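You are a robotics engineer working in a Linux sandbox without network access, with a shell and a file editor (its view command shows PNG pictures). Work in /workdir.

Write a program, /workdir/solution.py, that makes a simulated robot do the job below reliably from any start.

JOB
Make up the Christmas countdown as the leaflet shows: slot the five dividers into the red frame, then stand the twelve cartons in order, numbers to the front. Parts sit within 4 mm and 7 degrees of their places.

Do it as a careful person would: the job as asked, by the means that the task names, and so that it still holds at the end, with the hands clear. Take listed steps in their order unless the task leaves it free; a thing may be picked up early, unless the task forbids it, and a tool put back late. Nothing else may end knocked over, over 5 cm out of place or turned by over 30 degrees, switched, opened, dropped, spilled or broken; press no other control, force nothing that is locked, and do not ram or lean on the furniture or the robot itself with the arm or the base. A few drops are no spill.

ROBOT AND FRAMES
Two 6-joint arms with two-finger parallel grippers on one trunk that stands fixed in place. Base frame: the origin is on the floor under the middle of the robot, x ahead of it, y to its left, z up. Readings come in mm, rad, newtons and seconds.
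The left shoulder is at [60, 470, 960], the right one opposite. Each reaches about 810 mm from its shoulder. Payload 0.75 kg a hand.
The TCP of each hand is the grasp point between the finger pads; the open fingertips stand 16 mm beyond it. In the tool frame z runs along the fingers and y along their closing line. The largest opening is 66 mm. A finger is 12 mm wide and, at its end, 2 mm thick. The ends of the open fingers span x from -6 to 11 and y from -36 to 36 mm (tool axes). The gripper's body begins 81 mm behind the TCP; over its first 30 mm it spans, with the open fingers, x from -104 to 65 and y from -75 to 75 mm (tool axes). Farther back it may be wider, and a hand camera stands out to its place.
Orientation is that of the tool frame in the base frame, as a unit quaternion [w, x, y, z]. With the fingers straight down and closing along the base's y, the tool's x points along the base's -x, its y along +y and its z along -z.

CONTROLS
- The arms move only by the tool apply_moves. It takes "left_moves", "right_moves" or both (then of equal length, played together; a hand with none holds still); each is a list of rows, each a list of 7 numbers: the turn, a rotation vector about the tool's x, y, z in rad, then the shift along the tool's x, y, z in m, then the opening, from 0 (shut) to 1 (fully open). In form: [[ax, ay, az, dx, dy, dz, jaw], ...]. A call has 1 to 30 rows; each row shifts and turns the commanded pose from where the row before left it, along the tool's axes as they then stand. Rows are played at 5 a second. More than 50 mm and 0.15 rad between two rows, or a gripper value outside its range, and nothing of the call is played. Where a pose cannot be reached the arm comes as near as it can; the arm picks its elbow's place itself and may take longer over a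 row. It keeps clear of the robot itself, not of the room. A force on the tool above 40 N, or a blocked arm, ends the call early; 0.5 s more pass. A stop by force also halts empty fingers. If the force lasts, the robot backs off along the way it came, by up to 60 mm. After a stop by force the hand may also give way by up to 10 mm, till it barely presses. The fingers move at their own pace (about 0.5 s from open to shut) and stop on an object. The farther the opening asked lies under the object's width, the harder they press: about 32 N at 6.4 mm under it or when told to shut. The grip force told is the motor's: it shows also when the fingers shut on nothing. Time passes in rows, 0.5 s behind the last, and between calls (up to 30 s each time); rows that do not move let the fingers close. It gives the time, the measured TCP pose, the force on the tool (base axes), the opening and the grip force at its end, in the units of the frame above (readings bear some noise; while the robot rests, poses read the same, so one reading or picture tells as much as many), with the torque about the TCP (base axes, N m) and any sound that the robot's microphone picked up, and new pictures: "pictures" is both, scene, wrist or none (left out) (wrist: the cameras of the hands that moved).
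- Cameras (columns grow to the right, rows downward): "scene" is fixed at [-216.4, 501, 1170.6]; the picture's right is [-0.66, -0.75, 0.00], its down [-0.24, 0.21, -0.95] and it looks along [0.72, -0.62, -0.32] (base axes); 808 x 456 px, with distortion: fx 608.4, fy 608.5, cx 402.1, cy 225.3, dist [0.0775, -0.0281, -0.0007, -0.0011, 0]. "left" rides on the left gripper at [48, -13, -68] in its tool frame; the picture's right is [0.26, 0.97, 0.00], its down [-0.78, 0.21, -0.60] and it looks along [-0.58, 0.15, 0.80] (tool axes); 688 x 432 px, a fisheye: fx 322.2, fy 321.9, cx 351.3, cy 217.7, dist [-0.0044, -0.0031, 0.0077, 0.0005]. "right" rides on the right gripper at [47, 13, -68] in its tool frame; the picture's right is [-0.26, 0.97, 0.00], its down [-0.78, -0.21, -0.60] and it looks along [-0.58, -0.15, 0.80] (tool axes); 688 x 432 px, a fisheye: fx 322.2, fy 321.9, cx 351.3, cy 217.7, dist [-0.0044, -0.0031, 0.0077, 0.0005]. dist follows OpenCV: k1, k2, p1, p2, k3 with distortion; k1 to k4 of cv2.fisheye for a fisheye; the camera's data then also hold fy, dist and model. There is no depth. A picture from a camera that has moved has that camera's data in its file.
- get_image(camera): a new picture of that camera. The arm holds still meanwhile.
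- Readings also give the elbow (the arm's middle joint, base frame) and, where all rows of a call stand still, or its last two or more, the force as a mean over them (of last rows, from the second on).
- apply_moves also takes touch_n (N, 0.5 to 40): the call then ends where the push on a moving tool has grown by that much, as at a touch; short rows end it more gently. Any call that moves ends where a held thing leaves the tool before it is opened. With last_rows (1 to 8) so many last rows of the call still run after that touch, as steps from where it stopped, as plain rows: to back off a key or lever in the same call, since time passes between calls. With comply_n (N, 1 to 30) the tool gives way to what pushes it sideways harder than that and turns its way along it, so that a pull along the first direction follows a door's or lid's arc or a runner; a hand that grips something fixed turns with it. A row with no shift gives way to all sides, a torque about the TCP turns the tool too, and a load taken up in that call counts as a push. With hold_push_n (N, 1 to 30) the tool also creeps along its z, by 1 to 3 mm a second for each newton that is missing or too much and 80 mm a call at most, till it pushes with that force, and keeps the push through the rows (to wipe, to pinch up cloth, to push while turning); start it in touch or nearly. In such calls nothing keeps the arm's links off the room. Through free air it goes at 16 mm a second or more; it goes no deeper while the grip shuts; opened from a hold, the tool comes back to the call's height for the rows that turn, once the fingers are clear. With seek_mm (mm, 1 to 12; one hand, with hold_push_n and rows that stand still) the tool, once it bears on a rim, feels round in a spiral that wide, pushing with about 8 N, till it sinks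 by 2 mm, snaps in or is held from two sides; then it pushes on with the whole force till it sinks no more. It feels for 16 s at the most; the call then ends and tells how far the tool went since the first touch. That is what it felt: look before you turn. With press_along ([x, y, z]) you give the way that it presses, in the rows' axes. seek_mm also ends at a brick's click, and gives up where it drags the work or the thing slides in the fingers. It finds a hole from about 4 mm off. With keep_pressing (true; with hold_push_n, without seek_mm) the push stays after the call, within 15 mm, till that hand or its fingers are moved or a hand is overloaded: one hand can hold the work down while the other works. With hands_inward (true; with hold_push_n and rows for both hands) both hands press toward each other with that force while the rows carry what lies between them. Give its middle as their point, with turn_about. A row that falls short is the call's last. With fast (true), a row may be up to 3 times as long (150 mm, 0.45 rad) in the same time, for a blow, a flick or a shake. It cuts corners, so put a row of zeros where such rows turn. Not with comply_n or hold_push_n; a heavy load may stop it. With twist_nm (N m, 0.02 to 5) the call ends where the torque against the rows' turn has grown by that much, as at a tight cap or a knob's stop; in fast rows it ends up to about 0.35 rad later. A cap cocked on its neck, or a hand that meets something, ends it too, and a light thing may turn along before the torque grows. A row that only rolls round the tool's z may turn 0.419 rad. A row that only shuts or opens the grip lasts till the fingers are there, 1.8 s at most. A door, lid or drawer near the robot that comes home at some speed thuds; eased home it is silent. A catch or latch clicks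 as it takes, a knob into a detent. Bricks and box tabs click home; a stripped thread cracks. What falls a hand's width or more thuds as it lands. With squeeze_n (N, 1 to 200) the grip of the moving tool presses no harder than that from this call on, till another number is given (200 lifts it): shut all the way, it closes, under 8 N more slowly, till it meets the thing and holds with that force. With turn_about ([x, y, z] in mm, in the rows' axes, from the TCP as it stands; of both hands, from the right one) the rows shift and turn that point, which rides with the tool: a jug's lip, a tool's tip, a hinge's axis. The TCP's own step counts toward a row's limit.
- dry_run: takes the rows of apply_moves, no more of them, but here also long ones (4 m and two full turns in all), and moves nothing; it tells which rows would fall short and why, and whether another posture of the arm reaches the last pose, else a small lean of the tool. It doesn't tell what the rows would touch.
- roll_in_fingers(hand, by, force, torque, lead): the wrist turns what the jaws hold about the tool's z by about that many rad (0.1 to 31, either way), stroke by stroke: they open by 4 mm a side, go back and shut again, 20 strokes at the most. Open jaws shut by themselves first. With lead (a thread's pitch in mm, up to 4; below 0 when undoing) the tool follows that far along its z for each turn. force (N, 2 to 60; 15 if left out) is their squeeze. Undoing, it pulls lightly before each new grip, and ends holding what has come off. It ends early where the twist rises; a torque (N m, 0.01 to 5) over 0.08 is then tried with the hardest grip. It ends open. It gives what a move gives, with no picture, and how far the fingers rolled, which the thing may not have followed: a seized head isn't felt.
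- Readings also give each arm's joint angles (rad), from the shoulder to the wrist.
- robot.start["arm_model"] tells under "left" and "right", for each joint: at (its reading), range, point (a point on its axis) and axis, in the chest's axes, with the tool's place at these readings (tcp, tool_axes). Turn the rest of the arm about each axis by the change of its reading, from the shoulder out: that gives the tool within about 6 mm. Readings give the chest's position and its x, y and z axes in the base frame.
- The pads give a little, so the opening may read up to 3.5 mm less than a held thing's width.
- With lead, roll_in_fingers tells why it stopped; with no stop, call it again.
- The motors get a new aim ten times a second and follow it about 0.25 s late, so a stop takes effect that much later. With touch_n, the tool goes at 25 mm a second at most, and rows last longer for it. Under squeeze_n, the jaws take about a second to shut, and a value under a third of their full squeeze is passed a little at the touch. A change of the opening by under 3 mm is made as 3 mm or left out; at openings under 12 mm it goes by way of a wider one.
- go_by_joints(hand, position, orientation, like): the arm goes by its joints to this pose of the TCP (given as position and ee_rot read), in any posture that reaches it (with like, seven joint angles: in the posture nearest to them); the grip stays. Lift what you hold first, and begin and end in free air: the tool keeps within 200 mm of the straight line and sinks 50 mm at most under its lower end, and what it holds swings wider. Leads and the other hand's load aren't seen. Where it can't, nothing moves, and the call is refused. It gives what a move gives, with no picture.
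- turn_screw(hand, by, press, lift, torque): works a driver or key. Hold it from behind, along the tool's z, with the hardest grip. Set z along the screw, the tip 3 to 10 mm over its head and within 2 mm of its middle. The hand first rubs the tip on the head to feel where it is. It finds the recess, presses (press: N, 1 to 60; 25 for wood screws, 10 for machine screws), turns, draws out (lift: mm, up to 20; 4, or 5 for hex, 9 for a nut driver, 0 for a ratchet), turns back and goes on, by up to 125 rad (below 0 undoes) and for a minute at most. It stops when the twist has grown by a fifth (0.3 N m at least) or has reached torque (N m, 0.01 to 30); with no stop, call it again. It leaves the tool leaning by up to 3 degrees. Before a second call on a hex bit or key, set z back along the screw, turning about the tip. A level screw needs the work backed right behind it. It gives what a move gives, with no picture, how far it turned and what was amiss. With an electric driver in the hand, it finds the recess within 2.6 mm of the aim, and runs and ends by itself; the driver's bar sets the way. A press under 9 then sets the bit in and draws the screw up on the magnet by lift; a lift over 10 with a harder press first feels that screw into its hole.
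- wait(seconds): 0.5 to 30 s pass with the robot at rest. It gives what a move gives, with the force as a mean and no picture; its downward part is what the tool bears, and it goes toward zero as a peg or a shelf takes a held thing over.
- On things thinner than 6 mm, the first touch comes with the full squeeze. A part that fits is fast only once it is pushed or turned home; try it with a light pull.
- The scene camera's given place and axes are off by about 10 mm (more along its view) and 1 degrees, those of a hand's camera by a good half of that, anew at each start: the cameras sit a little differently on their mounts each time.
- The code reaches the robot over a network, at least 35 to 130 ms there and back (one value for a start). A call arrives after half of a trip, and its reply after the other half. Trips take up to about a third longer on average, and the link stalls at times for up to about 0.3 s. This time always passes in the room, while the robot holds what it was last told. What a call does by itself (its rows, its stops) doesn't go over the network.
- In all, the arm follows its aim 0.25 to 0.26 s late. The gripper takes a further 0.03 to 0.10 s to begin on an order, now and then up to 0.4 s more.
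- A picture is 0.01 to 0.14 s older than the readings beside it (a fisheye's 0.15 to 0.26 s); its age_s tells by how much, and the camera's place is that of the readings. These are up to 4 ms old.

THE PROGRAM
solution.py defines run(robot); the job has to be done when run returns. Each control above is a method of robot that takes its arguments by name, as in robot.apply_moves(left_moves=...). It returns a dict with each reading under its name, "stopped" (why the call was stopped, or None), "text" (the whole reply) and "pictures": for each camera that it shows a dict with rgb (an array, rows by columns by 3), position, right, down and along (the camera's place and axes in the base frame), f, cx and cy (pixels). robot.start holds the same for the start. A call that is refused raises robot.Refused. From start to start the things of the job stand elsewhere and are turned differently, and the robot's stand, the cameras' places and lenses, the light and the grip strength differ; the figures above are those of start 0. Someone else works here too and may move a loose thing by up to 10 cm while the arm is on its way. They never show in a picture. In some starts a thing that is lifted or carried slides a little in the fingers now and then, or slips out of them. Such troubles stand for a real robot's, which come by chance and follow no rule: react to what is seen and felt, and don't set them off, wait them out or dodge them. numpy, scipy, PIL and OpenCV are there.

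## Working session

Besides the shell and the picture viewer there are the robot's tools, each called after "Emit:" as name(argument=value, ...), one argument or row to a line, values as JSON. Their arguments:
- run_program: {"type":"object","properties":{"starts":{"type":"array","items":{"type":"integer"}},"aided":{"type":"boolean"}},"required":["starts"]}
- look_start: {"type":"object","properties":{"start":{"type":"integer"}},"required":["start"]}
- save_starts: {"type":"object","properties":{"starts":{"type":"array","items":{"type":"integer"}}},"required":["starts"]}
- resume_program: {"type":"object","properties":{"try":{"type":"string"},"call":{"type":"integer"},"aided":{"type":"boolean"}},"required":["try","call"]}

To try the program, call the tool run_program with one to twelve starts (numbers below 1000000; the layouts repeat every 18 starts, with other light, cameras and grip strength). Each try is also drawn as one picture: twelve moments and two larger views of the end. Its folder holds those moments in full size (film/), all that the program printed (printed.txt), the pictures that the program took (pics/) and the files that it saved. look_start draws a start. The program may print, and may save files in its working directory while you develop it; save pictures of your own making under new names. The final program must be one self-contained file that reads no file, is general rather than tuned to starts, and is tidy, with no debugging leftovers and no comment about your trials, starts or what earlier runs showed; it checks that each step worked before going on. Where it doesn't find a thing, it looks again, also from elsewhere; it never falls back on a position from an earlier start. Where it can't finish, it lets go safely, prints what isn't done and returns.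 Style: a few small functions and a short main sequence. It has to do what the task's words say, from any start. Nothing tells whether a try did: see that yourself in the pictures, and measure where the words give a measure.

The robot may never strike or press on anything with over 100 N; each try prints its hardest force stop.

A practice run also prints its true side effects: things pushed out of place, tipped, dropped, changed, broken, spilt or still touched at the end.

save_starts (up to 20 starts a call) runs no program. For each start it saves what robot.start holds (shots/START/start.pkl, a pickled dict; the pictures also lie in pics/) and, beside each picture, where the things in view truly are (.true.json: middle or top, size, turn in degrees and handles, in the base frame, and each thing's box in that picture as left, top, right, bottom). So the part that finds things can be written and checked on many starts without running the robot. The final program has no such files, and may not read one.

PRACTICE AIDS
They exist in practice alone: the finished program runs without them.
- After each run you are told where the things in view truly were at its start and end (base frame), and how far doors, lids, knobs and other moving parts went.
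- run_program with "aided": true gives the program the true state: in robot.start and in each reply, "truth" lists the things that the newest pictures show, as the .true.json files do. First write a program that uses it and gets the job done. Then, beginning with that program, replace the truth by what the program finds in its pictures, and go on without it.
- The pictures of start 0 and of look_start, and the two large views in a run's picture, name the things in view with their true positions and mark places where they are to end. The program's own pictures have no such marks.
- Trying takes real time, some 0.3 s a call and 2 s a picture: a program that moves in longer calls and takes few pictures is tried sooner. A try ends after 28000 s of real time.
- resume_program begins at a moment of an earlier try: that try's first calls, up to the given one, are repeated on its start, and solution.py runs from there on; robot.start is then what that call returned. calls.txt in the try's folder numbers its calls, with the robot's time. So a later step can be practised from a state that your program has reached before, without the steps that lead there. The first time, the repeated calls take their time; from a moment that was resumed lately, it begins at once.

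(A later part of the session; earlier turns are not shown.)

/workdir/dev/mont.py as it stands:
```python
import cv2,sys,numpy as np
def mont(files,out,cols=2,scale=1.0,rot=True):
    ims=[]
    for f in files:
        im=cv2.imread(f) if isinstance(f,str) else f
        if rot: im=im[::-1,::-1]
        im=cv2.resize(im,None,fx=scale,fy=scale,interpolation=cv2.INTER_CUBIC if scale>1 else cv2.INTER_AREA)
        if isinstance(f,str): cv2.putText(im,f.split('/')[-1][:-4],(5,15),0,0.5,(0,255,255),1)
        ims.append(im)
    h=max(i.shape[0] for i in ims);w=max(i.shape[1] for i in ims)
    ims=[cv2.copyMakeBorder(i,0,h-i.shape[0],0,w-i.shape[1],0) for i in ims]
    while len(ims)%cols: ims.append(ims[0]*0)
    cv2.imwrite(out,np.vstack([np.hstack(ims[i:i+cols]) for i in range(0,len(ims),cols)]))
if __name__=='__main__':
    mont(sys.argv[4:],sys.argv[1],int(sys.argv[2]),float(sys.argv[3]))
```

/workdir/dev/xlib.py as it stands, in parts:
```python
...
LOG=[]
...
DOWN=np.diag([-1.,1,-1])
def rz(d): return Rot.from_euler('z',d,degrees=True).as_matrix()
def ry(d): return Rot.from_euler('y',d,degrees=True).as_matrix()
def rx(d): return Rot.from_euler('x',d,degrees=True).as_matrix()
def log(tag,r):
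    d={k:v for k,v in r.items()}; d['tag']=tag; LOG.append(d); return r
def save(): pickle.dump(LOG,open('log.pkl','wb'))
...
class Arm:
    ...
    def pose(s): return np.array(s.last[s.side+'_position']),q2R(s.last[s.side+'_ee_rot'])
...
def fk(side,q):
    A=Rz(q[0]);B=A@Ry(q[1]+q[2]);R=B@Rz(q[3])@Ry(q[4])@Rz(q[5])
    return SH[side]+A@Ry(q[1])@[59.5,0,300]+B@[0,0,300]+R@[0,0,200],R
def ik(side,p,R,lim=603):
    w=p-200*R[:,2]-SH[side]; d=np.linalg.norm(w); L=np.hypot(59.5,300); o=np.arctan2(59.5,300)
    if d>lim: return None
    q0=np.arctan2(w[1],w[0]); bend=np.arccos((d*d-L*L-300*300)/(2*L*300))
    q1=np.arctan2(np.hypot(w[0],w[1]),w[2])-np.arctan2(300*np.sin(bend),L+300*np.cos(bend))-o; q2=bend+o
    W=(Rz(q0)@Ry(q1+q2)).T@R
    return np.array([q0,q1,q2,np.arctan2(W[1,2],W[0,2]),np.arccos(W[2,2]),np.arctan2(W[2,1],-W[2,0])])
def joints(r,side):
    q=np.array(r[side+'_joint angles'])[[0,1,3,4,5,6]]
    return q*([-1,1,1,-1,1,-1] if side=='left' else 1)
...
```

```bash
cd /workdir/dev; cat > t4.py <<'EOF'
from xlib import *
from mont import mont
np.set_printoptions(precision=1)
L=pickle.load(open('../runs/003_start9/log.pkl','rb'))
prev={}
for i,r in enumerate(L):
    if 'cmd' not in r: continue
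    s=r['side']; q=joints(r,s); qc=ik(s,*r['cmd'],606)
    if s in prev and r['tag']!='finger' and qc is not None and (i%3==0 or r['stopped']): print(i,r['tag'],s[0],'t',r['time'],'q',np.degrees(q),'dq',np.degrees(q-prev[s]),'err mrad',(q-qc)*1000,r['stopped'] or '')
    prev[s]=q
P=lambda tag,side:[r['pictures'][side]['rgb'][:,:,::-1].copy() for r in L if r['tag']==tag and r.get('side')==side and r.get('pictures')]
mont(P('side','right')[:12],'a.png',3,0.8)
mont(P('finger','right')+P('finger','left')[::2],'b.png',3,0.7)
EOF
python3 t4.py
```

```text
3 fin r t 8.0 q [-21.2  10.6 113.9   1.7  56.3 -22.3] dq [-20.5  31.8  -9.1   0.6 -21.6 -21.3] err mrad [ -4.8   2.5  20.4  30.   -8.5 -23.8] 
12 frame r t 26.0 q [ 59.6  58.7  32.5 -20.9  56.4 162.1] dq [ 56.9  57.8 -79.8 -22.1 -11.6 159.7] err mrad [ 1.4 -7.4  3.9  2.6 -1.8 -1.2] 
15 frame r t 35.2 q [ 53.8  53.   49.5 -14.4  48.8 -34.6] dq [  1.7  -7.6  14.2  10.4  -4.9 -99.6] err mrad [-2.5 21.9  6.7 -0.4  0.1  6.2] 
18 frame r t 40.0 q [ 46.2  51.4  47.5  10.5  53.4 -40.6] dq [-12.1  -1.1  -5.7  43.1  -1.6 -20.4] err mrad [ 0.6  3.4 12.1 -3.6 -4.7  4.8] 
21 frame r t 51.0 q [49.4 65.5 15.   5.4 82.  67.2] dq [  4.8  20.2 -48.5 -24.4  38.3 -42.3] err mrad [-159.2  139.4 -352.1  576.5  366.5 1414.4] 
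24 frame r t 58.1 q [ 51.7  42.6  71.1  15.7  38.6 134.4] dq [-0.8 -5.1 14.6 15.3  0.  73. ] err mrad [  34.6 -222.7  574.6  455.7 -421.5 1533.7] 
27 frame r t 67.9 q [ 49.1  34.5  90.   43.9  22.1 -40.9] dq [ -10.    -8.9   32.5   45.3  -40.8 -125.5] err mrad [  98.  -245.7  611.2  494.6 -379.6  255.2] 
30 frame r t 81.7 q [ 49.1  39.6  78.6  60.7  32.1 -56.7] dq [ -0.7   4.7  -3.3  17.7  -8.4 -25.8] err mrad [  64.3 -363.9  810.5  610.4 -509.5   55.1] 
33 frame r t 91.5 q [ 45.9  32.9  88.3  61.1  36.4 -60.7] dq [ -13.1  -13.2   36.    61.9  -31.8 -143.7] err mrad [  59.1 -324.1  760.9  649.2 -467.    30.5] 
36 frame r t 105.3 q [ 56.2  40.1  62.4   7.4  56.  -12.5] dq [  2.2   4.1 -13.1 -25.2  24.3  24. ] err mrad [  18.2 -307.2  545.3  319.2 -246.5  286.6] 
39 frame r t 115.8 q [ 51.4  37.5  84.7  43.2  26.2 -49.5] dq [ -8.3  -5.3  19.2  60.7 -30.6 -55.5] err mrad [  82.9 -212.8  498.1  493.9 -279.9   32.8] 
42 up r t 128.0 q [ 24.9  -0.6 123.   17.4  67.2  20.7] dq [-22.  -41.4  43.3 -22.6  39.4  -8.9] err mrad [ -28.6 -137.9  364.4  304.   -58.1 -102.6] 
54 frame l t 150.4 q [-48.6  46.4  49.8  11.5  64.4 -50.3] dq [-0.1  0.4  7.7  0.7 -8.5 -1.8] err mrad [ -1.7   2.9 -26.5  -0.5  18.4   6.7] 
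57 frame l t 161.4 q [ -50.8   41.4   64.    11.3   60.  -141.2] dq [ -11.9   -9.    12.8   25.4   -5.5 -106.7] err mrad [-0.2 15.3 -5.3 -2.2 10.   4.3] 
60 frame l t 164.8 q [ -50.8   42.9   59.1   13.1   64.5 -175.3] dq [ 0.4  0.8 -1.9 -0.7  1.3  0. ] err mrad [ -41.9   71.  -122.3  161.8  119.3 -497.5] 
63 frame l t 169.4 q [ -56.1   70.3    4.9   -1.3   76.9 -153.9] dq [ -5.5   5.   -9.6 -14.5 -18.2 -16.6] err mrad [-252.1  462.6 -964.6  295.6  431.4 -405.9] 
66 frame l t 174.5 q [ -54.7   69.5    7.9    8.5   98.3 -100.2] dq [ 0.  -1.1  2.2  0.  -0.9  0.2] err mrad [   16.3   372.2  -849.4  -499.5   612.4 -2250.6] 
69 frame l t 179.0 q [ -62.8   71.5    5.9   23.1   92.6 -174.1] dq [ 0.   0.  -1.2  0.   0.7  1.2] err mrad [ -335.7   631.1 -1265.4   329.1   850.4 -3791.3] 
72 frame l t 181.4 q [ -62.8   71.5    6.5   23.1   92.3 -174.3] dq [ 0.   0.  -0.5  0.   0.4  0. ] err mrad [ -297.    296.9  -586.3   237.1   262.5 -3871.7] 
75 frame l t 184.2 q [ -62.8   70.4    8.7   21.8   92.5 -168.3] dq [ 0.  -1.1  2.3  0.   0.   6.1] err mrad [-188.5  483.1 -870.1   58.5  423.9 -279.5] 
78 frame l t 193.4 q [ -58.5   71.6    1.7   27.9  100.2 -153.5] dq [ 2.6  0.2 -0.3 13.7  9.7  1.8] err mrad [ -234.2   670.9 -1367.6  -139.7   916.1   -46.9] 
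81 frame l t 198.5 q [ -57.1   70.9    6.5   10.8   89.  -161.8] dq [ -5.8  -1.1   5.2  12.9  -1.7 -14. ] err mrad [-141.   320.5 -583.5  -16.2  198.9 -240.7] 
84 up l t 206.7 q [-44.1  72.1   1.1  -6.  126.7 -57.4] dq [ 12.2   0.8  -1.  -19.4  44.5  93.5] err mrad [ -306.4  1130.1 -1763.6  -105.    979.9  -538.4] stopped in row 16 (left hand): the arm was blocked; the commanded pose is now the measured one
87 side r t 210.8 q [ 71.1   5.4 126.4  -3.3  38.3  79.5] dq [ 0.   0.   0.  -0.1  0.   0. ] err mrad [ 246.  -281.4   60.3  920.8  138.2 -448.4] 
90 side r t 216.1 q [64.1 31.7 65.4 27.3 84.5 64.2] dq [ 10.   19.6 -39.2  -0.6  12.1  17.2] err mrad [  37.1 -155.6   46.5  476.   136.5   39.1] 
93 side r t 221.3 q [63.6 45.4 41.3 26.8 94.1 69.3] dq [-16.1   7.5 -22.5  30.6  25.4 -17.2] err mrad [  26.1 -146.8   58.2  468.   102.   126.1] 
99 side r t 231.5 q [ 50.6  18.9 123.2   4.3  28.3  52.9] dq [ 12.2 -10.2  16.1 -24.  -31.8  29.3] err mrad [ 204.3  -77.3  262.6  751.3  -31.3 -293.6] 
```

View /workdir/dev/a.png

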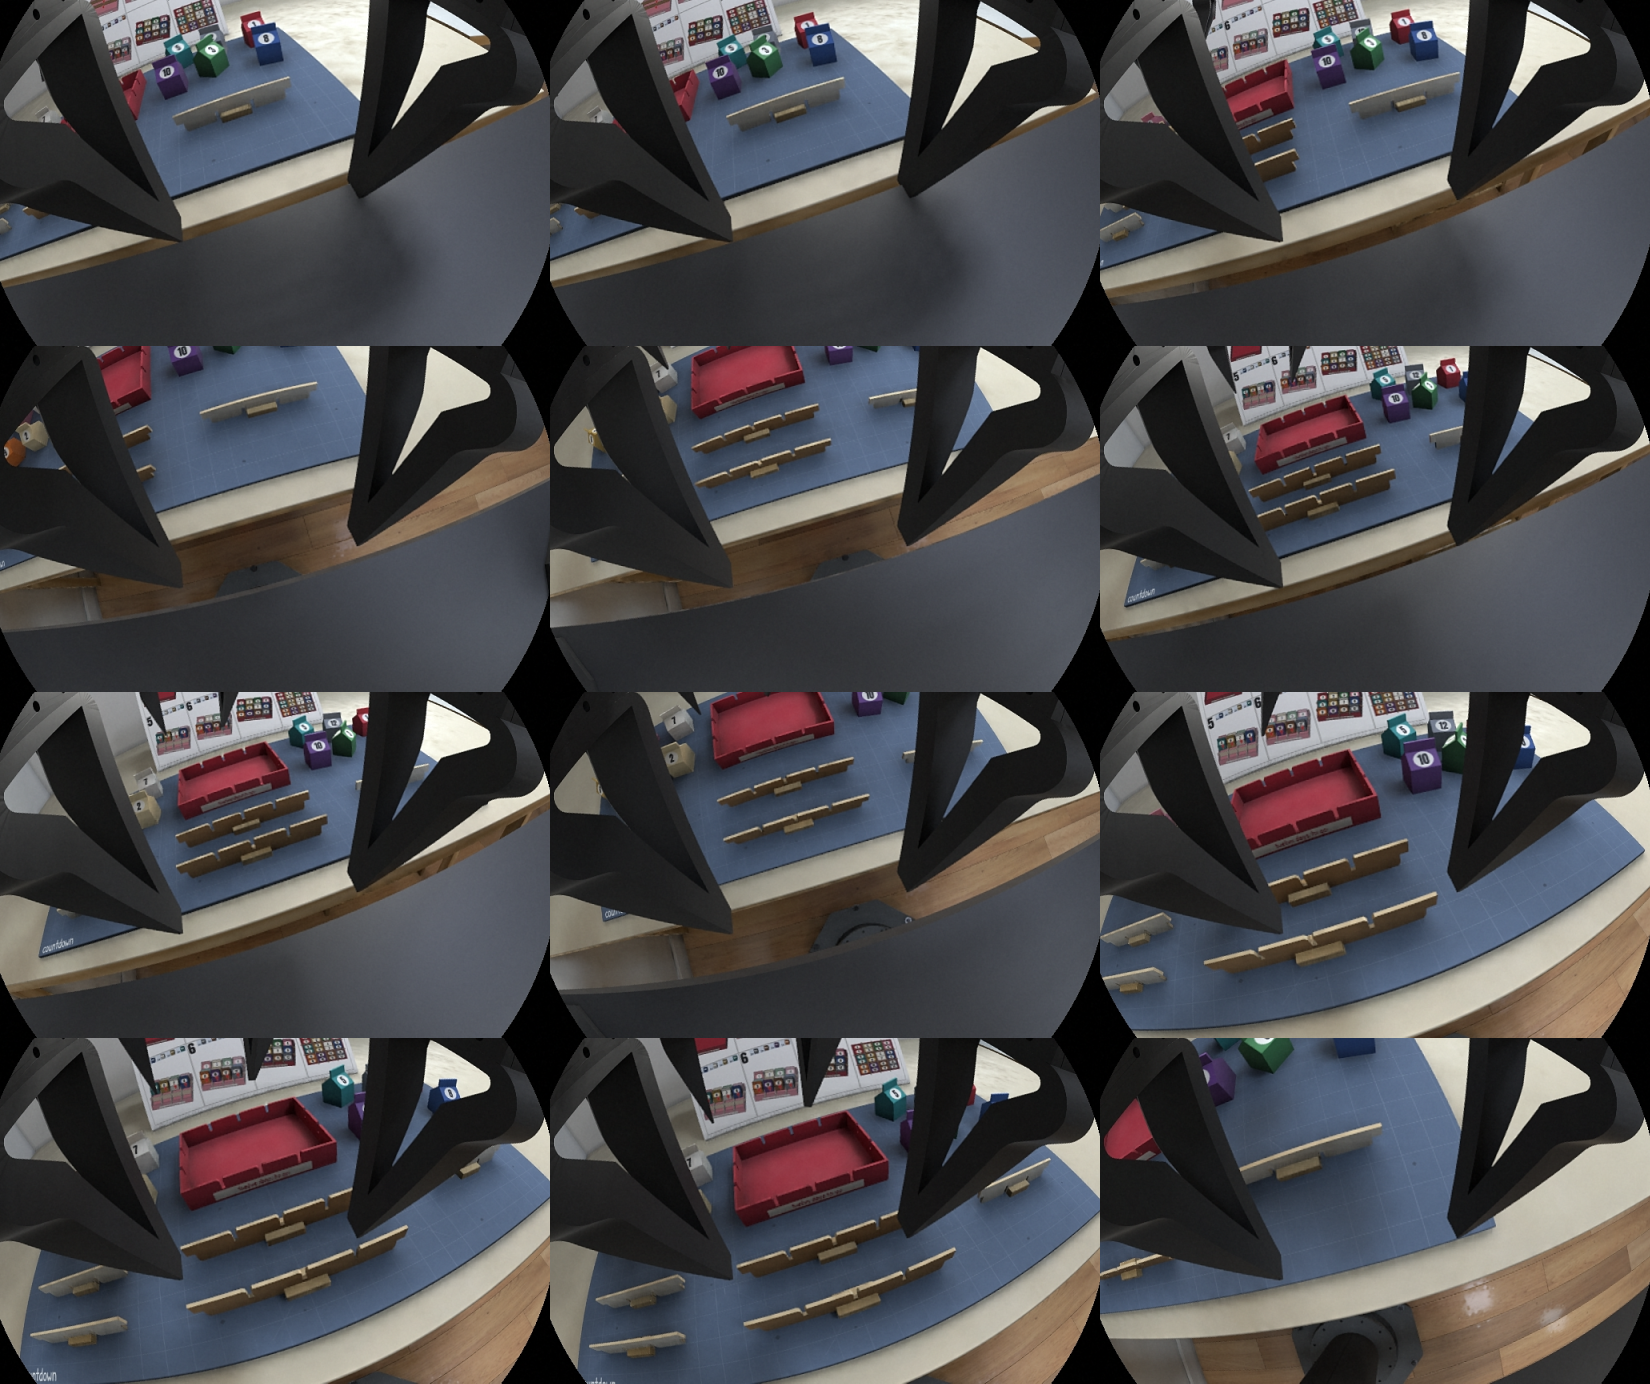

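View /workdir/dev/b.png

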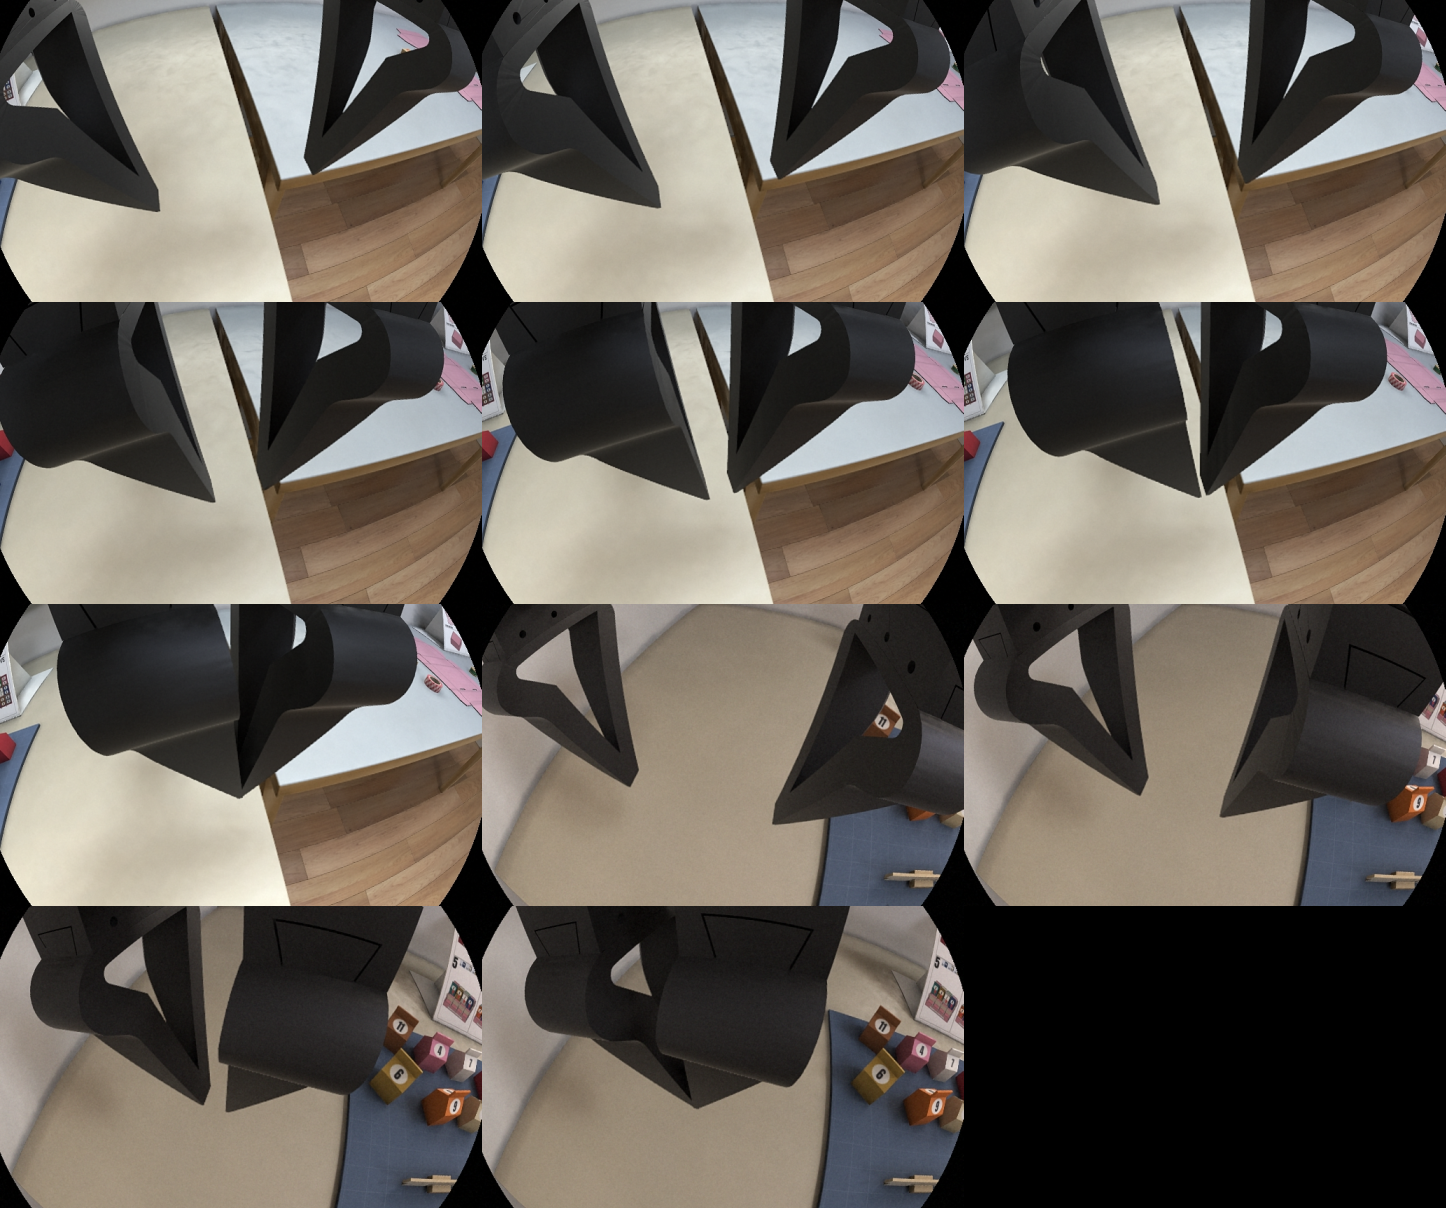

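```bash
cd /workdir/dev; cat > t5.py <<'EOF'
from xlib import *
np.set_printoptions(precision=1)
L=pickle.load(open('../runs/003_start9/log.pkl','rb'))
for i in list(range(11,24))+list(range(52,63)):
    r=L[i]; s=r['side']; q=joints(r,s); qc=ik(s,*r['cmd'],606)
    extra=[l for l in r['text'].split('\n') if not l.startswith(('left_','right_','chest','time'))]
    print(i,np.degrees(qc),(q-qc)*1000,extra,[k for k in r if not k.startswith(('left_','right_','chest'))] if i==21 else '')
EOF
python3 t5.py
```

```text
11 [  3.4   0.4 111.1   0.   68.6   3.4] [-11.8   9.9  21.2  21.   -9.7 -16.8] ["right joints allow a turn about the tool's z of: [2.967, -2.967]"] 
12 [ 59.5  59.1  32.3 -21.1  56.5 162.2] [ 1.4 -7.4  3.9  2.6 -1.8 -1.2] ["right joints allow a turn about the tool's z of: [0.175, -5.76]"] 
13 [ 51.8  54.3  40.5  -0.1  52.8 140.8] [-3.5 26.4 -7.2  2.   3.5  1.9] ["right joints allow a turn about the tool's z of: [0.524, -5.411]"] 
14 [ 52.1  58.7  36.7 -25.8  52.9  65.5] [ -0.8  34.3 -23.8  18.1  14.5  -9.9] ["right joints allow a turn about the tool's z of: [1.92, -4.189]"] 
15 [ 53.9  51.7  49.1 -14.4  48.8 -35. ] [-2.5 21.9  6.7 -0.4  0.1  6.2] ["right joints allow a turn about the tool's z of: [3.665, -2.443]"] 
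16 [ 61.3  56.8  42.6 -30.3  55.  -24.3] [ 2.6 -8.1 12.5 -4.  -6.6  4.7] ["right joints allow a turn about the tool's z of: [3.491, -2.618]"] 
17 [ 58.6  51.4  53.2 -33.   55.3 -19.7] [-4.1 19.4  0.2  6.4 -5.2 -8.8] ["right joints allow a turn about the tool's z of: [3.316, -2.618]"] 
18 [ 46.1  51.2  46.8  10.7  53.7 -40.9] [ 0.6  3.4 12.1 -3.6 -4.7  4.8] ["right joints allow a turn about the tool's z of: [3.665, -2.269]"] 
19 [ 46.8  58.   35.3  14.   74.5 -54.8] [-1.  -7.9  5.  -3.3 -2.1  3.5] ["right joints allow a turn about the tool's z of: [4.014, -2.094]"] 
20 [ 44.8  43.9  64.   29.5  43.3 110. ] [-3.1 24.8 -8.3  5.4  7.6 -8.8] ["right joints allow a turn about the tool's z of: [1.047, -4.887]"] 
21 [ 58.5  57.5  35.2 -27.6  61.  -13.8] [-159.2  139.4 -352.1  576.5  366.5 1414.4] ['right hand out of reach, approached as far as the arm can: row 11 (row 11: the arm is stretched; short by 3.0 mm and 0.052 rad)', "right joints allow a turn about the tool's z of: [1.745, -4.189]"] ['stopped', 'text', 'time', 'right hand out of reach, approached as far as the arm can', "right joints allow a turn about the tool's z of", 'pictures', 'tag', 'side', 'cmd', 'jaw']
22 [ 45.   55.4  38.7  -0.3  55.8 -53. ] [ 148.4 -288.4  785.7   47.2 -554.4 1918.7] ["right joints allow a turn about the tool's z of: [2.094, -4.014]"] 
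23 [ 52.7  53.4  45.7  -1.4  50.4 -42. ] [  -4.1  -98.3  187.8   30.9 -205.3 1804.8] ["right joints allow a turn about the tool's z of: [1.92, -4.014]"] 
52 [ -3.4   0.4 111.1   0.   68.6  -3.4] [  4.8  12.9  11.2 -10.   -2.7   7.8] ["left joints allow a turn about the tool's z of: [2.967, -2.967]"] 
53 [-48.5  45.4  43.3  10.8  72.  -48.8] [  0.3  11.1 -21.6  -1.2  15.3   6.4] ["left joints allow a turn about the tool's z of: [3.84, -2.094]"] 
54 [-48.5  46.2  51.3  11.5  63.3 -50.7] [ -1.7   2.9 -26.5  -0.5  18.4   6.7] ["left joints allow a turn about the tool's z of: [3.84, -2.094]"] 
55 [-39.3  49.7  48.5  -2.8  79.   50.2] [-2.1 -1.6 -1.4  2.1  3.5 -4.8] ["left joints allow a turn about the tool's z of: [2.094, -3.84]"] 
56 [-39.   48.1  52.9 -14.4  64.5 -34.4] [  1.1  40.6 -29.6   5.   17.7  -2.3] ["left joints allow a turn about the tool's z of: [3.665, -2.443]"] 
57 [ -50.8   40.6   64.3   11.4   59.4 -141.4] [-0.2 15.3 -5.3 -2.2 10.   4.3] ["left joints allow a turn about the tool's z of: [5.411, -0.524]"] 
58 [-48.4  49.7  43.8   7.8  79.6  44. ] [  -48.8  -136.3   305.2   105.4  -289.2 -3827.8] ['left hand out of reach, approached as far as the arm can: row 6 (row 6: joint 6 at its end (1 is at the shoulder); short by 1.0 mm and 0.122 rad)', "left joints allow a turn about the tool's z of: [6.109, 0.0]"] 
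59 [-28.5  42.2  69.3 -30.6  47.3  -6.1] [ -396.1    -2.2  -144.1   775.2   276.7 -2952.9] ['left hand out of reach, approached as far as the arm can: row 1 (row 1: joint 6 at its end (1 is at the shoulder); short by 8.0 mm and 0.122 rad)', "left joints allow a turn about the tool's z of: [6.109, 0.0]"] 
60 [ -48.4   38.8   66.1    3.8   57.7 -146.8] [ -41.9   71.  -122.3  161.8  119.3 -497.5] ['left hand out of reach, approached as far as the arm can: row 1 (row 1: joint 6 at its end (1 is at the shoulder); short by 6.0 mm and 0.105 rad)', "left joints allow a turn about the tool's z of: [6.109, 0.0]"] 
61 [-49.6  53.8  47.1  37.9  61.   34.6] [  -15.2  -188.6   208.1  -437.9    56.9 -3665.7] ['left hand out of reach, approached as far as the arm can: row 1 (row 1: joint 6 at its end (1 is at the shoulder); short by 2.0 mm and 0.105 rad)', "left joints allow a turn about the tool's z of: [6.109, 0.0]"] 
62 [ -36.    47.2   53.9    6.    72.3 -123.3] [-254.5  316.5 -687.4  125.4  398.3 -244.1] ['left hand out of reach, approached as far as the arm can: row 6 (row 6: joint 2 at its end (1 is at the shoulder); short by 4.0 mm and 0.105 rad)', "left joints allow a turn about the tool's z of: [5.411, -0.524]"] 
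```

```bash
cd /workdir; cat >> dev/xlib.py <<'EOF'
def rows_q(side,p0,R0,q0,q1,jaw,step=40,turn=0.12):
    n=1
    while True:
        rows=[];p,R=p0,R0;ok=True
        for i in range(1,n+1):
            p2,R2=fk(side,q0+(q1-q0)*i/n); rv=Rot.from_matrix(R.T@R2).as_rotvec(); d=R.T@(p2-p)
            if np.linalg.norm(rv)>turn or np.linalg.norm(d)>step: ok=False;break
            rows.append([*map(float,rv),*map(float,d/1000),jaw]); p,R=p2,R2
        if ok: return rows
        n+=1
def goq(s,p,R,tag='',pic=False,still=2,step=40,**kw):
    p=np.array(p,float)
    rows=rows_q(s.side,s.p,s.R,ik(s.side,s.p,s.R,606),ik(s.side,p,R,606),s.jaw,step)+[[0]*6+[s.jaw]]*still
    while rows:
        last=len(rows)<=30
        s.last=log(tag,s.r.apply_moves(**{s.side+'_moves':rows[:30]},**({'pictures':'wrist'} if pic and last else {}),**kw)); rows=rows[30:]
        LOG[-1]['side']=s.side; LOG[-1]['cmd']=(p,R); LOG[-1]['jaw']=s.jaw
        if 'out of reach' in s.last['text']: print(tag,'SHORT',[l for l in s.last['text'].split('\n') if 'reach' in l])
    s.p,s.R=p,R
    if s.last['stopped']: print(tag,'STOPPED',s.last['stopped']); s.p,s.R=s.pose()
    return s.last
Arm.goq=goq
EOF
cat dev/xlib.py > solution.py; cat >> solution.py <<'EOF'
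def run(robot):
    log('start',robot.start)
    rng=np.random.default_rng(0)
    F=np.array([513,80,0.])
    L=Arm(robot,'left');A=Arm(robot,'right')
    L.goq([300,470,1000],DOWN,'park'); A.goq([300,-470,1000],DOWN,'park')
    for a,sg in ((A,-1),(L,1)):
        a.goq([400,sg*450,950],DOWN,'up')
        n=0
        while n<30:
            yaw=rng.choice([0,90,-90])+rng.uniform(-10,10)
            lean=rng.uniform(0,40); az=rng.uniform(-10,100)
            ax=np.array([-sg*np.sin(np.radians(az)),-np.cos(np.radians(az)),0])
            R=Rot.from_rotvec(ax*np.radians(lean)).as_matrix()@rz(yaw)@DOWN
            p=F+[rng.uniform(-60,45),rng.uniform(-70,70),rng.uniform(860,900)]
            q=ik(a.side,p,R,598)
            if q is None or abs(q[5])>2.95: continue
            a.goq(p,R,'frame',pic=True); n+=1
        R=rx(-sg*30)@rz(-sg*90)@DOWN
        p=F+[0,sg*40,840]
        a.goq(p+[0,0,40],R,'pre'); a.goq(p,R,'stair',pic=True)
        for k in range(2): log('wait',robot.wait(seconds=2)); LOG[-1]['side']=a.side; LOG[-1]['cmd']=(a.p,a.R)
        for axis,st in ((2,3),(1,2),(0,2)):
          for sgn in [1]*10+[-1]*10 if axis==2 else [1]*5+[-1]*10+[1]*5:
            p=p+np.eye(3)[axis]*st*sgn; a.goq(p,R,'stair%d'%axis,pic=True,still=1)
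        a.goq([400,sg*300,950],DOWN,'up'); a.goq([300,sg*470,1000],DOWN,'park')
    A.goq([330,-200,950],DOWN,'up')
    for p,R in (([300,-145,830],ry(-20)@DOWN),([345,-185,800],ry(-30)@DOWN),([345,-105,800],ry(-30)@DOWN),([330,-145,880],DOWN),([310,0,880],DOWN),([310,0,800],ry(-25)@DOWN),([310,40,800],ry(-25)@DOWN),([330,40,880],DOWN),([440,0,830],ry(-30)@DOWN),([440,60,830],ry(-30)@DOWN),([440,60,900],ry(-30)@DOWN),([450,-220,900],DOWN),([470,-220,840],DOWN),([470,-220,840],ry(-30)@DOWN)):
        A.goq(p,R,'side',pic=True)
    A.goq([450,-220,950],DOWN,'up')
    log('scene',robot.get_image(camera='scene'))
    save()
EOF
```

```text
(no output)
```

Emit:
run_program(
  starts=[9],
)

```text
start 9: the program crashed; ended at 122 s after 33 calls; force stops 0; side effects: none; picture: runs/004_start9/film.png
truly, at the start (base frame, mm): long divider middle [383.0, 80.0, 759.0], turned -90.0 degrees; long divider middle [328.0, 80.0, 759.0], turned -90.0 degrees; short divider middle [393.0, 305.0, 759.0], turned -90.0 degrees; short divider middle [333.0, 305.0, 759.0], turned -90.0 degrees; short divider middle [373.0, -145.0, 759.0], turned -90.0 degrees; red favor carton middle [573.0, -220.0, 775.0], turned -85.0 degrees; cream favor carton middle [488.0, 230.0, 775.0], turned -98.0 degrees; green favor carton middle [507.0, -133.0, 775.0], turned -43.0 degrees; pink favor carton middle [573.0, 305.0, 775.0], turned -94.0 degrees; teal favor carton middle [583.0, -80.0, 775.0], turned -63.0 degrees; gold favor carton middle [508.0, 389.0, 775.0], turned -132.0 degrees; white favor carton middle [573.0, 230.0, 775.0], turned -85.0 degrees; blue favor carton middle [488.0, -220.0, 775.0], turned -98.0 degrees; orange favor carton middle [488.0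, 305.0, 775.0], turned -78.0 degrees; purple favor carton middle [488.0, -70.0, 775.0], turned -94.0 degrees; brown favor carton middle [590.0, 371.0, 775.0], turned 60.0 degrees
truly, at the end (base frame, mm): long divider middle [383.0, 80.0, 759.0], turned -90.0 degrees; long divider middle [328.0, 80.0, 759.0], turned -90.0 degrees; short divider middle [393.0, 305.0, 759.0], turned -90.0 degrees; short divider middle [333.0, 305.0, 759.0], turned -90.0 degrees; short divider middle [373.0, -145.0, 759.0], turned -90.0 degrees; red favor carton middle [573.0, -220.0, 775.0], turned -85.0 degrees; cream favor carton middle [488.0, 230.0, 775.0], turned -98.0 degrees; green favor carton middle [507.0, -133.0, 775.0], turned -43.0 degrees; pink favor carton middle [573.0, 305.0, 775.0], turned -94.0 degrees; teal favor carton middle [583.0, -80.0, 775.0], turned -63.0 degrees; gold favor carton middle [508.0, 389.0, 775.0], turned -132.0 degrees; white favor carton middle [573.0, 230.0, 775.0], turned -85.0 degrees; blue favor carton middle [488.0, -220.0, 775.0], turned -98.0 degrees; orange favor carton middle [488.0, 305.0, 775.0], turned -78.0 degrees; purple favor carton middle [488.0, -70.0, 775.0], turned -94.0 degrees; brown favor carton middle [590.0, 371.0, 775.0], turned 60.0 degrees
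Traceback (most recent call last):
  File "solution.py", line 110, in run
    a.goq(p+[0,0,40],R,'pre'); a.goq(p,R,'stair',pic=True)
    ~~~~~^^^^^^^^^^^^^^^^^^^^
  File "solution.py", line 80, in goq
    rows=rows_q(s.side,s.p,s.R,ik(s.side,s.p,s.R,606),ik(s.side,p,R,606),s.jaw,step)+[[0]*6+[s.jaw]]*still
         ~~~~~~^^^^^^^^^^^^^^^^^^^^^^^^^^^^^^^^^^^^^^^^^^^^^^^^^^^^^^^^^^^^^^^^^^^^^
  File "solution.py", line 73, in rows_q
    p2,R2=fk(side,q0+(q1-q0)*i/n); rv=Rot.from_matrix(R.T@R2).as_rotvec(); d=R.T@(p2-p)
                      ~~^~~
TypeError: unsupported operand type(s) for -: 'NoneType' and 'float'
```

```bash
cd /workdir; sed -i 's/p=F+\[0,sg\*40,840\]/p=F+([-30,-63,840] if sg<0 else [42,21,840])/' solution.py; python3 - <<'EOF'
import sys; sys.path.insert(0,'dev')
from xlib import *
F=np.array([513,80,0.])
for side,sg in (('right',-1),('left',1)):
    R=rx(-sg*30)@rz(-sg*90)@DOWN
    p=F+([-30,-63,840] if sg<0 else [42,21,840]); print(R, ik(side,p+[0,0,40],R),ik(side,p+[10,10,0],R),ik(side,p+[10,-10,0],R))
for p,R in (([300,-145,830],ry(-20)@DOWN),([345,-185,800],ry(-30)@DOWN),([345,-105,800],ry(-30)@DOWN),([330,-145,880],DOWN),([310,0,880],DOWN),([310,0,800],ry(-25)@DOWN),([310,40,800],ry(-25)@DOWN),([330,40,880],DOWN),([440,0,830],ry(-30)@DOWN),([440,60,830],ry(-30)@DOWN),([440,60,900],ry(-30)@DOWN),([450,-220,900],DOWN),([470,-220,840],DOWN),([470,-220,840],ry(-30)@DOWN)): print(p,ik('right',np.array(p),R))
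EOF
```

```text
[[-0.   -1.    0.  ]
 [-0.87  0.    0.5 ]
 [-0.5   0.   -0.87]] [ 0.74  0.93  0.77  0.43  1.11 -0.96] [ 0.74  1.06  0.66  0.43  1.1  -0.96] [ 0.72  0.97  0.82  0.45  1.03 -1.03]
[[-0.    1.    0.  ]
 [ 0.87  0.   -0.5 ]
 [-0.5  -0.   -0.87]] [-0.5   0.87  0.88 -0.5   1.17  1.22] [-0.47  0.94  0.89 -0.52  1.12  1.28] [-0.5   0.99  0.79 -0.5   1.14  1.23]
[300, -145, 830] [ 1.09  0.32  2.01 -0.49  0.7   1.45]
[345, -185, 800] [ 1.    0.38  2.15 -0.98  0.53  1.84]
[345, -105, 800] [ 1.1   0.52  1.85 -0.8   0.67  1.72]
[330, -145, 880] [0.88 0.35 1.72 0.   1.08 0.88]
[310, 0, 880] [1.08 0.71 1.09 0.   1.34 1.08]
[310, 0, 800] [ 1.23  0.74  1.4  -0.52  0.92  1.54]
[310, 40, 800] [ 1.26  0.86  1.16 -0.49  1.04  1.49]
[330, 40, 880] [1.08 0.94 0.66 0.   1.54 1.08]
[440, 0, 830] [ 1.03  0.86  1.07 -0.54  0.99  1.28]
[440, 60, 830] [ 1.08  1.18  0.45 -0.48  1.29  1.17]
[440, 60, 900] None
[450, -220, 900] [0.57 0.44 1.49 0.   1.21 0.57]
[470, -220, 840] [0.55 0.58 1.47 0.   1.09 0.55]
[470, -220, 840] [ 0.68  0.41  1.89 -0.68  0.53  1.22]
```

```bash
cd /workdir; sed -i 's/(\[440,60,830\],ry(-30)@DOWN),(\[440,60,900\],ry(-30)@DOWN)/([430,40,830],ry(-30)@DOWN),([420,20,900],ry(-30)@DOWN)/' solution.py
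```

```text
(no output)
```

Emit:
run_program(
  starts=[9],
)

```text
start 9: the program ran to its end; ended at 410 s after 215 calls; force stops 0; side effects: none; picture: runs/005_start9/film.png
truly, at the start (base frame, mm): long divider middle [383.0, 80.0, 759.0], turned -90.0 degrees; long divider middle [328.0, 80.0, 759.0], turned -90.0 degrees; short divider middle [393.0, 305.0, 759.0], turned -90.0 degrees; short divider middle [333.0, 305.0, 759.0], turned -90.0 degrees; short divider middle [373.0, -145.0, 759.0], turned -90.0 degrees; red favor carton middle [573.0, -220.0, 775.0], turned -85.0 degrees; cream favor carton middle [488.0, 230.0, 775.0], turned -98.0 degrees; green favor carton middle [507.0, -133.0, 775.0], turned -43.0 degrees; pink favor carton middle [573.0, 305.0, 775.0], turned -94.0 degrees; teal favor carton middle [583.0, -80.0, 775.0], turned -63.0 degrees; gold favor carton middle [508.0, 389.0, 775.0], turned -132.0 degrees; white favor carton middle [573.0, 230.0, 775.0], turned -85.0 degrees; blue favor carton middle [488.0, -220.0, 775.0], turned -98.0 degrees; orange favor carton middle [488.0, 305.0, 775.0], turned -78.0 degrees; purple favor carton middle [488.0, -70.0, 775.0], turned -94.0 degrees; brown favor carton middle [590.0, 371.0, 775.0], turned 60.0 degrees
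truly, at the end (base frame, mm): long divider middle [383.0, 80.0, 759.0], turned -90.0 degrees; long divider middle [328.0, 80.0, 759.0], turned -90.0 degrees; short divider middle [393.0, 305.0, 759.0], turned -90.0 degrees; short divider middle [333.0, 305.0, 759.0], turned -90.0 degrees; short divider middle [373.0, -145.0, 759.0], turned -90.0 degrees; red favor carton middle [573.0, -220.0, 775.0], turned -85.0 degrees; cream favor carton middle [488.0, 230.0, 775.0], turned -98.0 degrees; green favor carton middle [507.0, -133.0, 775.0], turned -43.0 degrees; pink favor carton middle [573.0, 305.0, 775.0], turned -94.0 degrees; teal favor carton middle [583.0, -80.0, 775.0], turned -63.0 degrees; gold favor carton middle [508.0, 389.0, 775.0], turned -132.0 degrees; white favor carton middle [573.0, 230.0, 775.0], turned -85.0 degrees; blue favor carton middle [488.0, -220.0, 775.0], turned -98.0 degrees; orange favor carton middle [488.0, 305.0, 775.0], turned -78.0 degrees; purple favor carton middle [488.0, -70.0, 775.0], turned -94.0 degrees; brown favor carton middle [590.0, 371.0, 775.0], turned 60.0 degrees
```

```bash
cd /workdir/dev; cat > t4.py <<'EOF'
from xlib import *
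from mont import mont
import matplotlib
EOF
python3 t4.py 2>&1 | tail -1; cat > t4.py <<'EOF'
from xlib import *
from mont import mont
np.set_printoptions(precision=0)
L=pickle.load(open('../runs/005_start9/log.pkl','rb'))
prev={}
for i,r in enumerate(L):
    if 'cmd' not in r: continue
    s=r['side']; q=joints(r,s); qc=ik(s,*r['cmd'],606)
    if s in prev and r['tag'] in('pre','wait','stair','stair2','stair1') and s=='left': print(r['tag'][-1],'dqc',(qc-prevc)*1000,'dq',(q-prev[s])*1000,'err',(q-qc)*1000,'p',np.round(r[s+'_position']-r['cmd'][0],1).tolist(),r[s+'_wrist_force'])
    prev[s]=q; prevc=qc
P=lambda tag,side:[r['pictures'][side]['rgb'][:,:,::-1].copy() for r in L if r['tag']==tag and r.get('side')==side and r.get('pictures')]
mont([P('side','right')[i] for i in (1,2,5,6,8,13)],'a.png',2,1.2)
EOF
python3 t4.py
```

```text
ModuleNotFoundError: No module named 'matplotlib'
e dqc [ 339.  137. -359. -858.  562. 3782.] dq [ 337.  109. -345. -846.  550. 3773.] err [-3.  6. -6.  7.  3. -8.] p [-0.4, -1.0, -1.6] [-13.2, 7.2, -0.1]
r dqc [  0.  45.  49. -22. -83.  51.] dq [  0.  49.  28. -21. -73.  51.] err [ -3.  10. -27.   8.  13.  -8.] p [2.2, -2.6, 3.3] [2.9, -2.5, 3.8]
t dqc [0. 0. 0. 0. 0. 0.] dq [0. 0. 2. 0. 0. 0.] err [ -3.  10. -25.   8.  13.  -8.] p [2.0, -2.3, 2.5] [1.5, -2.1, 4.6]
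t dqc [0. 0. 0. 0. 0. 0.] dq [0. 1. 0. 0. 0. 0.] err [ -3.  11. -25.   8.  13.  -8.] p [1.8, -2.3, 1.5] [-4.5, 2.0, 3.4]
2 dqc [ 0. -4. -3.  2.  6. -4.] dq [0. 0. 0. 0. 1. 0.] err [ -3.  15. -23.   6.   8.  -4.] p [1.3, -2.1, -1.7] [-4.3, 2.1, 1.3]
2 dqc [ 0. -4. -3.  2.  6. -4.] dq [0. 0. 0. 0. 4. 0.] err [ -3.  19. -20.   5.   6.  -1.] p [0.7, -1.6, -4.8] [0.9, -1.2, 0.0]
2 dqc [ 0. -4. -3.  2.  6. -4.] dq [ 0.  0.  0.  0.  5. -5.] err [ -3.  22. -17.   3.   5.  -2.] p [-0.6, -1.3, -7.8] [-3.6, 3.0, -1.0]
2 dqc [ 0. -4. -3.  2.  6. -4.] dq [ 0. -1.  0.  1.  9. -6.] err [ -3.  25. -14.   2.   8.  -4.] p [-1.7, -0.9, -10.8] [-4.5, 3.1, -2.0]
2 dqc [ 0. -4. -3.  2.  6. -4.] dq [ 0.  0.  0.  0.  2. -1.] err [ -3.  29. -10.   1.   4.  -1.] p [-2.0, -0.7, -13.6] [-1.7, 1.1, -4.7]
2 dqc [ 0. -4. -3.  2.  6. -4.] dq [ 0.  0. -6.  4. 10. -6.] err [ -3.  32. -13.   3.   8.  -4.] p [-2.6, -0.2, -15.4] [2.7, -1.2, -3.8]
2 dqc [ 0. -3. -4.  2.  6. -4.] dq [ 0.  0.  0.  0.  3. -3.] err [-3. 36. -9.  1.  5. -3.] p [-3.2, 0.3, -18.0] [-1.6, 1.7, -6.0]
2 dqc [ 0. -3. -4.  2.  6. -4.] dq [ 0. -2. -3.  2.  6. -4.] err [-3. 37. -8.  2.  5. -3.] p [-3.5, 0.2, -19.6] [0.6, -1.1, -6.1]
2 dqc [ 0. -3. -4.  2.  6. -4.] dq [ 0.  0. -4.  1.  7. -3.] err [-3. 40. -8.  1.  5. -2.] p [-3.5, 0.4, -21.5] [4.1, -3.8, -6.6]
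2 dqc [ 0. -3. -4.  2.  6. -4.] dq [ 0. -2. -1.  2.  3. -2.] err [-3. 41. -5.  2.  2. -0.] p [-3.8, 0.6, -22.8] [1.1, -1.3, -7.3]
2 dqc [ 0.  3.  4. -2. -6.  4.] dq [ 0. -3. -4.  0.  0.  0.] err [ -3.  35. -13.   3.   8.  -4.] p [-2.6, 0.0, -17.4] [-0.2, -0.1, -4.5]
2 dqc [ 0.  3.  4. -2. -6.  4.] dq [ 0.  0. -2.  0.  0.  0.] err [ -3.  32. -19.   5.  15.  -8.] p [-2.3, -0.1, -14.0] [-1.9, 1.0, -3.5]
2 dqc [ 0.  3.  4. -2. -6.  4.] dq [ 0.  0.  0.  0. -9.  2.] err [ -3.  29. -23.   6.  12. -10.] p [-0.6, -0.5, -10.3] [11.3, -5.8, -0.9]
2 dqc [ 0.  3.  4. -2. -6.  4.] dq [ 0.  0.  0. -2. -3.  3.] err [ -3.  25. -27.   6.  15. -11.] p [0.1, -0.9, -7.0] [3.9, -1.3, -1.1]
2 dqc [ 0.  4.  3. -2. -6.  4.] dq [ 2.  0.  0.  0. -7.  4.] err [ -1.  22. -30.   8.  14. -10.] p [1.3, -1.3, -4.0] [9.2, -4.8, 1.6]
2 dqc [ 0.  4.  3. -2. -6.  4.] dq [ 0.  0.  0. -1. -4.  3.] err [ -1.  18. -34.   8.  16. -11.] p [2.1, -1.9, -1.2] [8.0, -4.4, 2.6]
2 dqc [ 0.  4.  3. -2. -6.  4.] dq [  0.   0.   9.  -2. -10.   4.] err [ -1.  14. -28.   8.  12. -11.] p [2.0, -1.9, -0.2] [6.9, -4.2, 2.0]
2 dqc [ 0.  4.  3. -2. -6.  4.] dq [ 0.  1.  5. -2. -7.  5.] err [ -1.  12. -26.   8.  11. -10.] p [2.2, -1.7, 1.3] [5.9, -3.2, 2.8]
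2 dqc [ 0.  4.  3. -2. -6.  4.] dq [ 0.  2.  0.  0. -3.  2.] err [ -1.  10. -29.   9.  14. -11.] p [2.1, -1.7, 2.3] [-3.4, 2.4, 3.8]
2 dqc [ 0.  4.  3. -2. -6.  4.] dq [ 0.  2.  9. -3. -9.  9.] err [ -1.   8. -22.   8.  11.  -6.] p [1.7, -1.5, 2.4] [4.8, -3.0, 3.1]
1 dqc [ 3. -4.  9. -2. -2.  5.] dq [ 0.  0.  7. -2. -2.  3.] err [ -4.  12. -24.   8.  11.  -8.] p [1.1, -2.6, 0.1] [5.9, -3.3, 2.4]
1 dqc [ 3. -4.  9. -2. -2.  5.] dq [ 3.  0.  9. -2. -3.  5.] err [ -4.  17. -24.   7.  10.  -9.] p [0.7, -2.2, -2.5] [9.4, -4.4, 2.1]
1 dqc [ 3. -4.  8. -2. -2.  5.] dq [4. 0. 5. 0. 0. 6.] err [ -4.  21. -27.   9.  12.  -8.] p [0.4, -2.2, -4.3] [11.1, -5.7, 0.9]
1 dqc [ 3. -4.  8. -2. -2.  5.] dq [ 3.  0. 10. -3. -4.  5.] err [ -4.  25. -25.   8.  10.  -8.] p [-0.1, -2.0, -7.6] [12.9, -6.9, -1.4]
1 dqc [ 3. -4.  8. -2. -2.  5.] dq [2. 0. 6. 0. 0. 3.] err [ -5.  29. -27.   9.  12. -10.] p [-0.2, -2.4, -8.7] [13.3, -6.9, -0.6]
1 dqc [-3.  4. -8.  2.  2. -5.] dq [0. 0. 0. 0. 0. 0.] err [ -2.  25. -19.   8.  10.  -5.] p [-0.1, -0.3, -8.7] [-1.0, 1.2, -1.0]
1 dqc [-3.  4. -8.  2.  2. -5.] dq [-2.  0. -4.  0.  0. -5.] err [ -1.  21. -15.   6.   8.  -5.] p [0.1, 0.5, -7.8] [-11.9, 6.5, -1.2]
1 dqc [-3.  4. -8.  2.  2. -5.] dq [-1. -2. -8.  0.  2. -3.] err [  2.  15. -15.   4.   8.  -3.] p [0.7, 0.7, -4.7] [-14.6, 7.5, -0.2]
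1 dqc [-3.  4. -9.  2.  2. -5.] dq [-4.  2. -6.  0.  2. -6.] err [  1.  12. -12.   3.   8.  -3.] p [0.2, 0.2, -3.1] [-15.6, 9.0, 0.3]
1 dqc [-3.  4. -9.  2.  2. -5.] dq [-2.  0. -8.  1.  1. -5.] err [  2.   8. -11.   2.   7.  -3.] p [1.0, 0.5, -0.9] [-17.8, 9.3, 1.4]
1 dqc [-3.  5. -9.  2.  2. -5.] dq [-5.  3. -4.  2.  0. -3.] err [-0.  6. -6.  3.  4. -1.] p [0.3, 0.5, -1.2] [-18.0, 10.1, 1.0]
1 dqc [-3.  5. -9.  2.  2. -5.] dq [ -3.   4. -10.   2.   4.  -7.] err [ 0.  6. -7.  3.  6. -2.] p [0.1, 0.1, -1.3] [-18.1, 9.9, 2.0]
1 dqc [-3.  5. -9.  2.  2. -5.] dq [ -2.   5. -11.   2.   3.  -7.] err [ 1.  6. -9.  3.  7. -4.] p [0.9, 0.6, -0.7] [-17.1, 10.2, 1.5]
1 dqc [-3.  5. -9.  2.  3. -5.] dq [-4.  3. -5.  1.  0. -4.] err [ 0.  4. -5.  2.  4. -2.] p [-0.3, 0.2, -1.0] [-18.2, 10.1, 0.8]
1 dqc [ -3.   5. -10.   2.   3.  -5.] dq [ -3.   7. -12.   2.   4.  -5.] err [ 0.  6. -7.  3.  5. -2.] p [0.5, 0.2, -1.3] [-18.4, 10.9, 1.3]
1 dqc [ 3. -5. 10. -2. -3.  5.] dq [ 0.  0. -2.  0.  0.  0.] err [ -3.  11. -19.   4.   8.  -7.] p [0.6, -1.9, -1.4] [-4.8, 3.1, 1.8]
1 dqc [ 3. -5.  9. -2. -3.  5.] dq [2. 0. 2. 0. 0. 5.] err [ -4.  16. -26.   6.  11.  -8.] p [1.0, -2.9, -2.0] [6.8, -5.0, 2.2]
1 dqc [ 3. -5.  9. -2. -2.  5.] dq [ 3.  0. 12.  0. -4.  4.] err [ -4.  21. -23.   8.   9.  -9.] p [-0.3, -2.4, -6.0] [9.8, -5.7, 0.8]
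1 dqc [ 3. -5.  9. -2. -2.  5.] dq [ 4.  0. 10. -2. -3.  7.] err [ -3.  25. -22.   8.   8.  -8.] p [-0.9, -1.5, -9.6] [13.4, -7.1, -1.6]
1 dqc [ 3. -5.  9. -2. -2.  5.] dq [ 3.  0.  9. -1.  0.  5.] err [ -3.  30. -22.   8.  11.  -8.] p [-1.3, -1.0, -12.1] [18.5, -10.1, -2.7]
```

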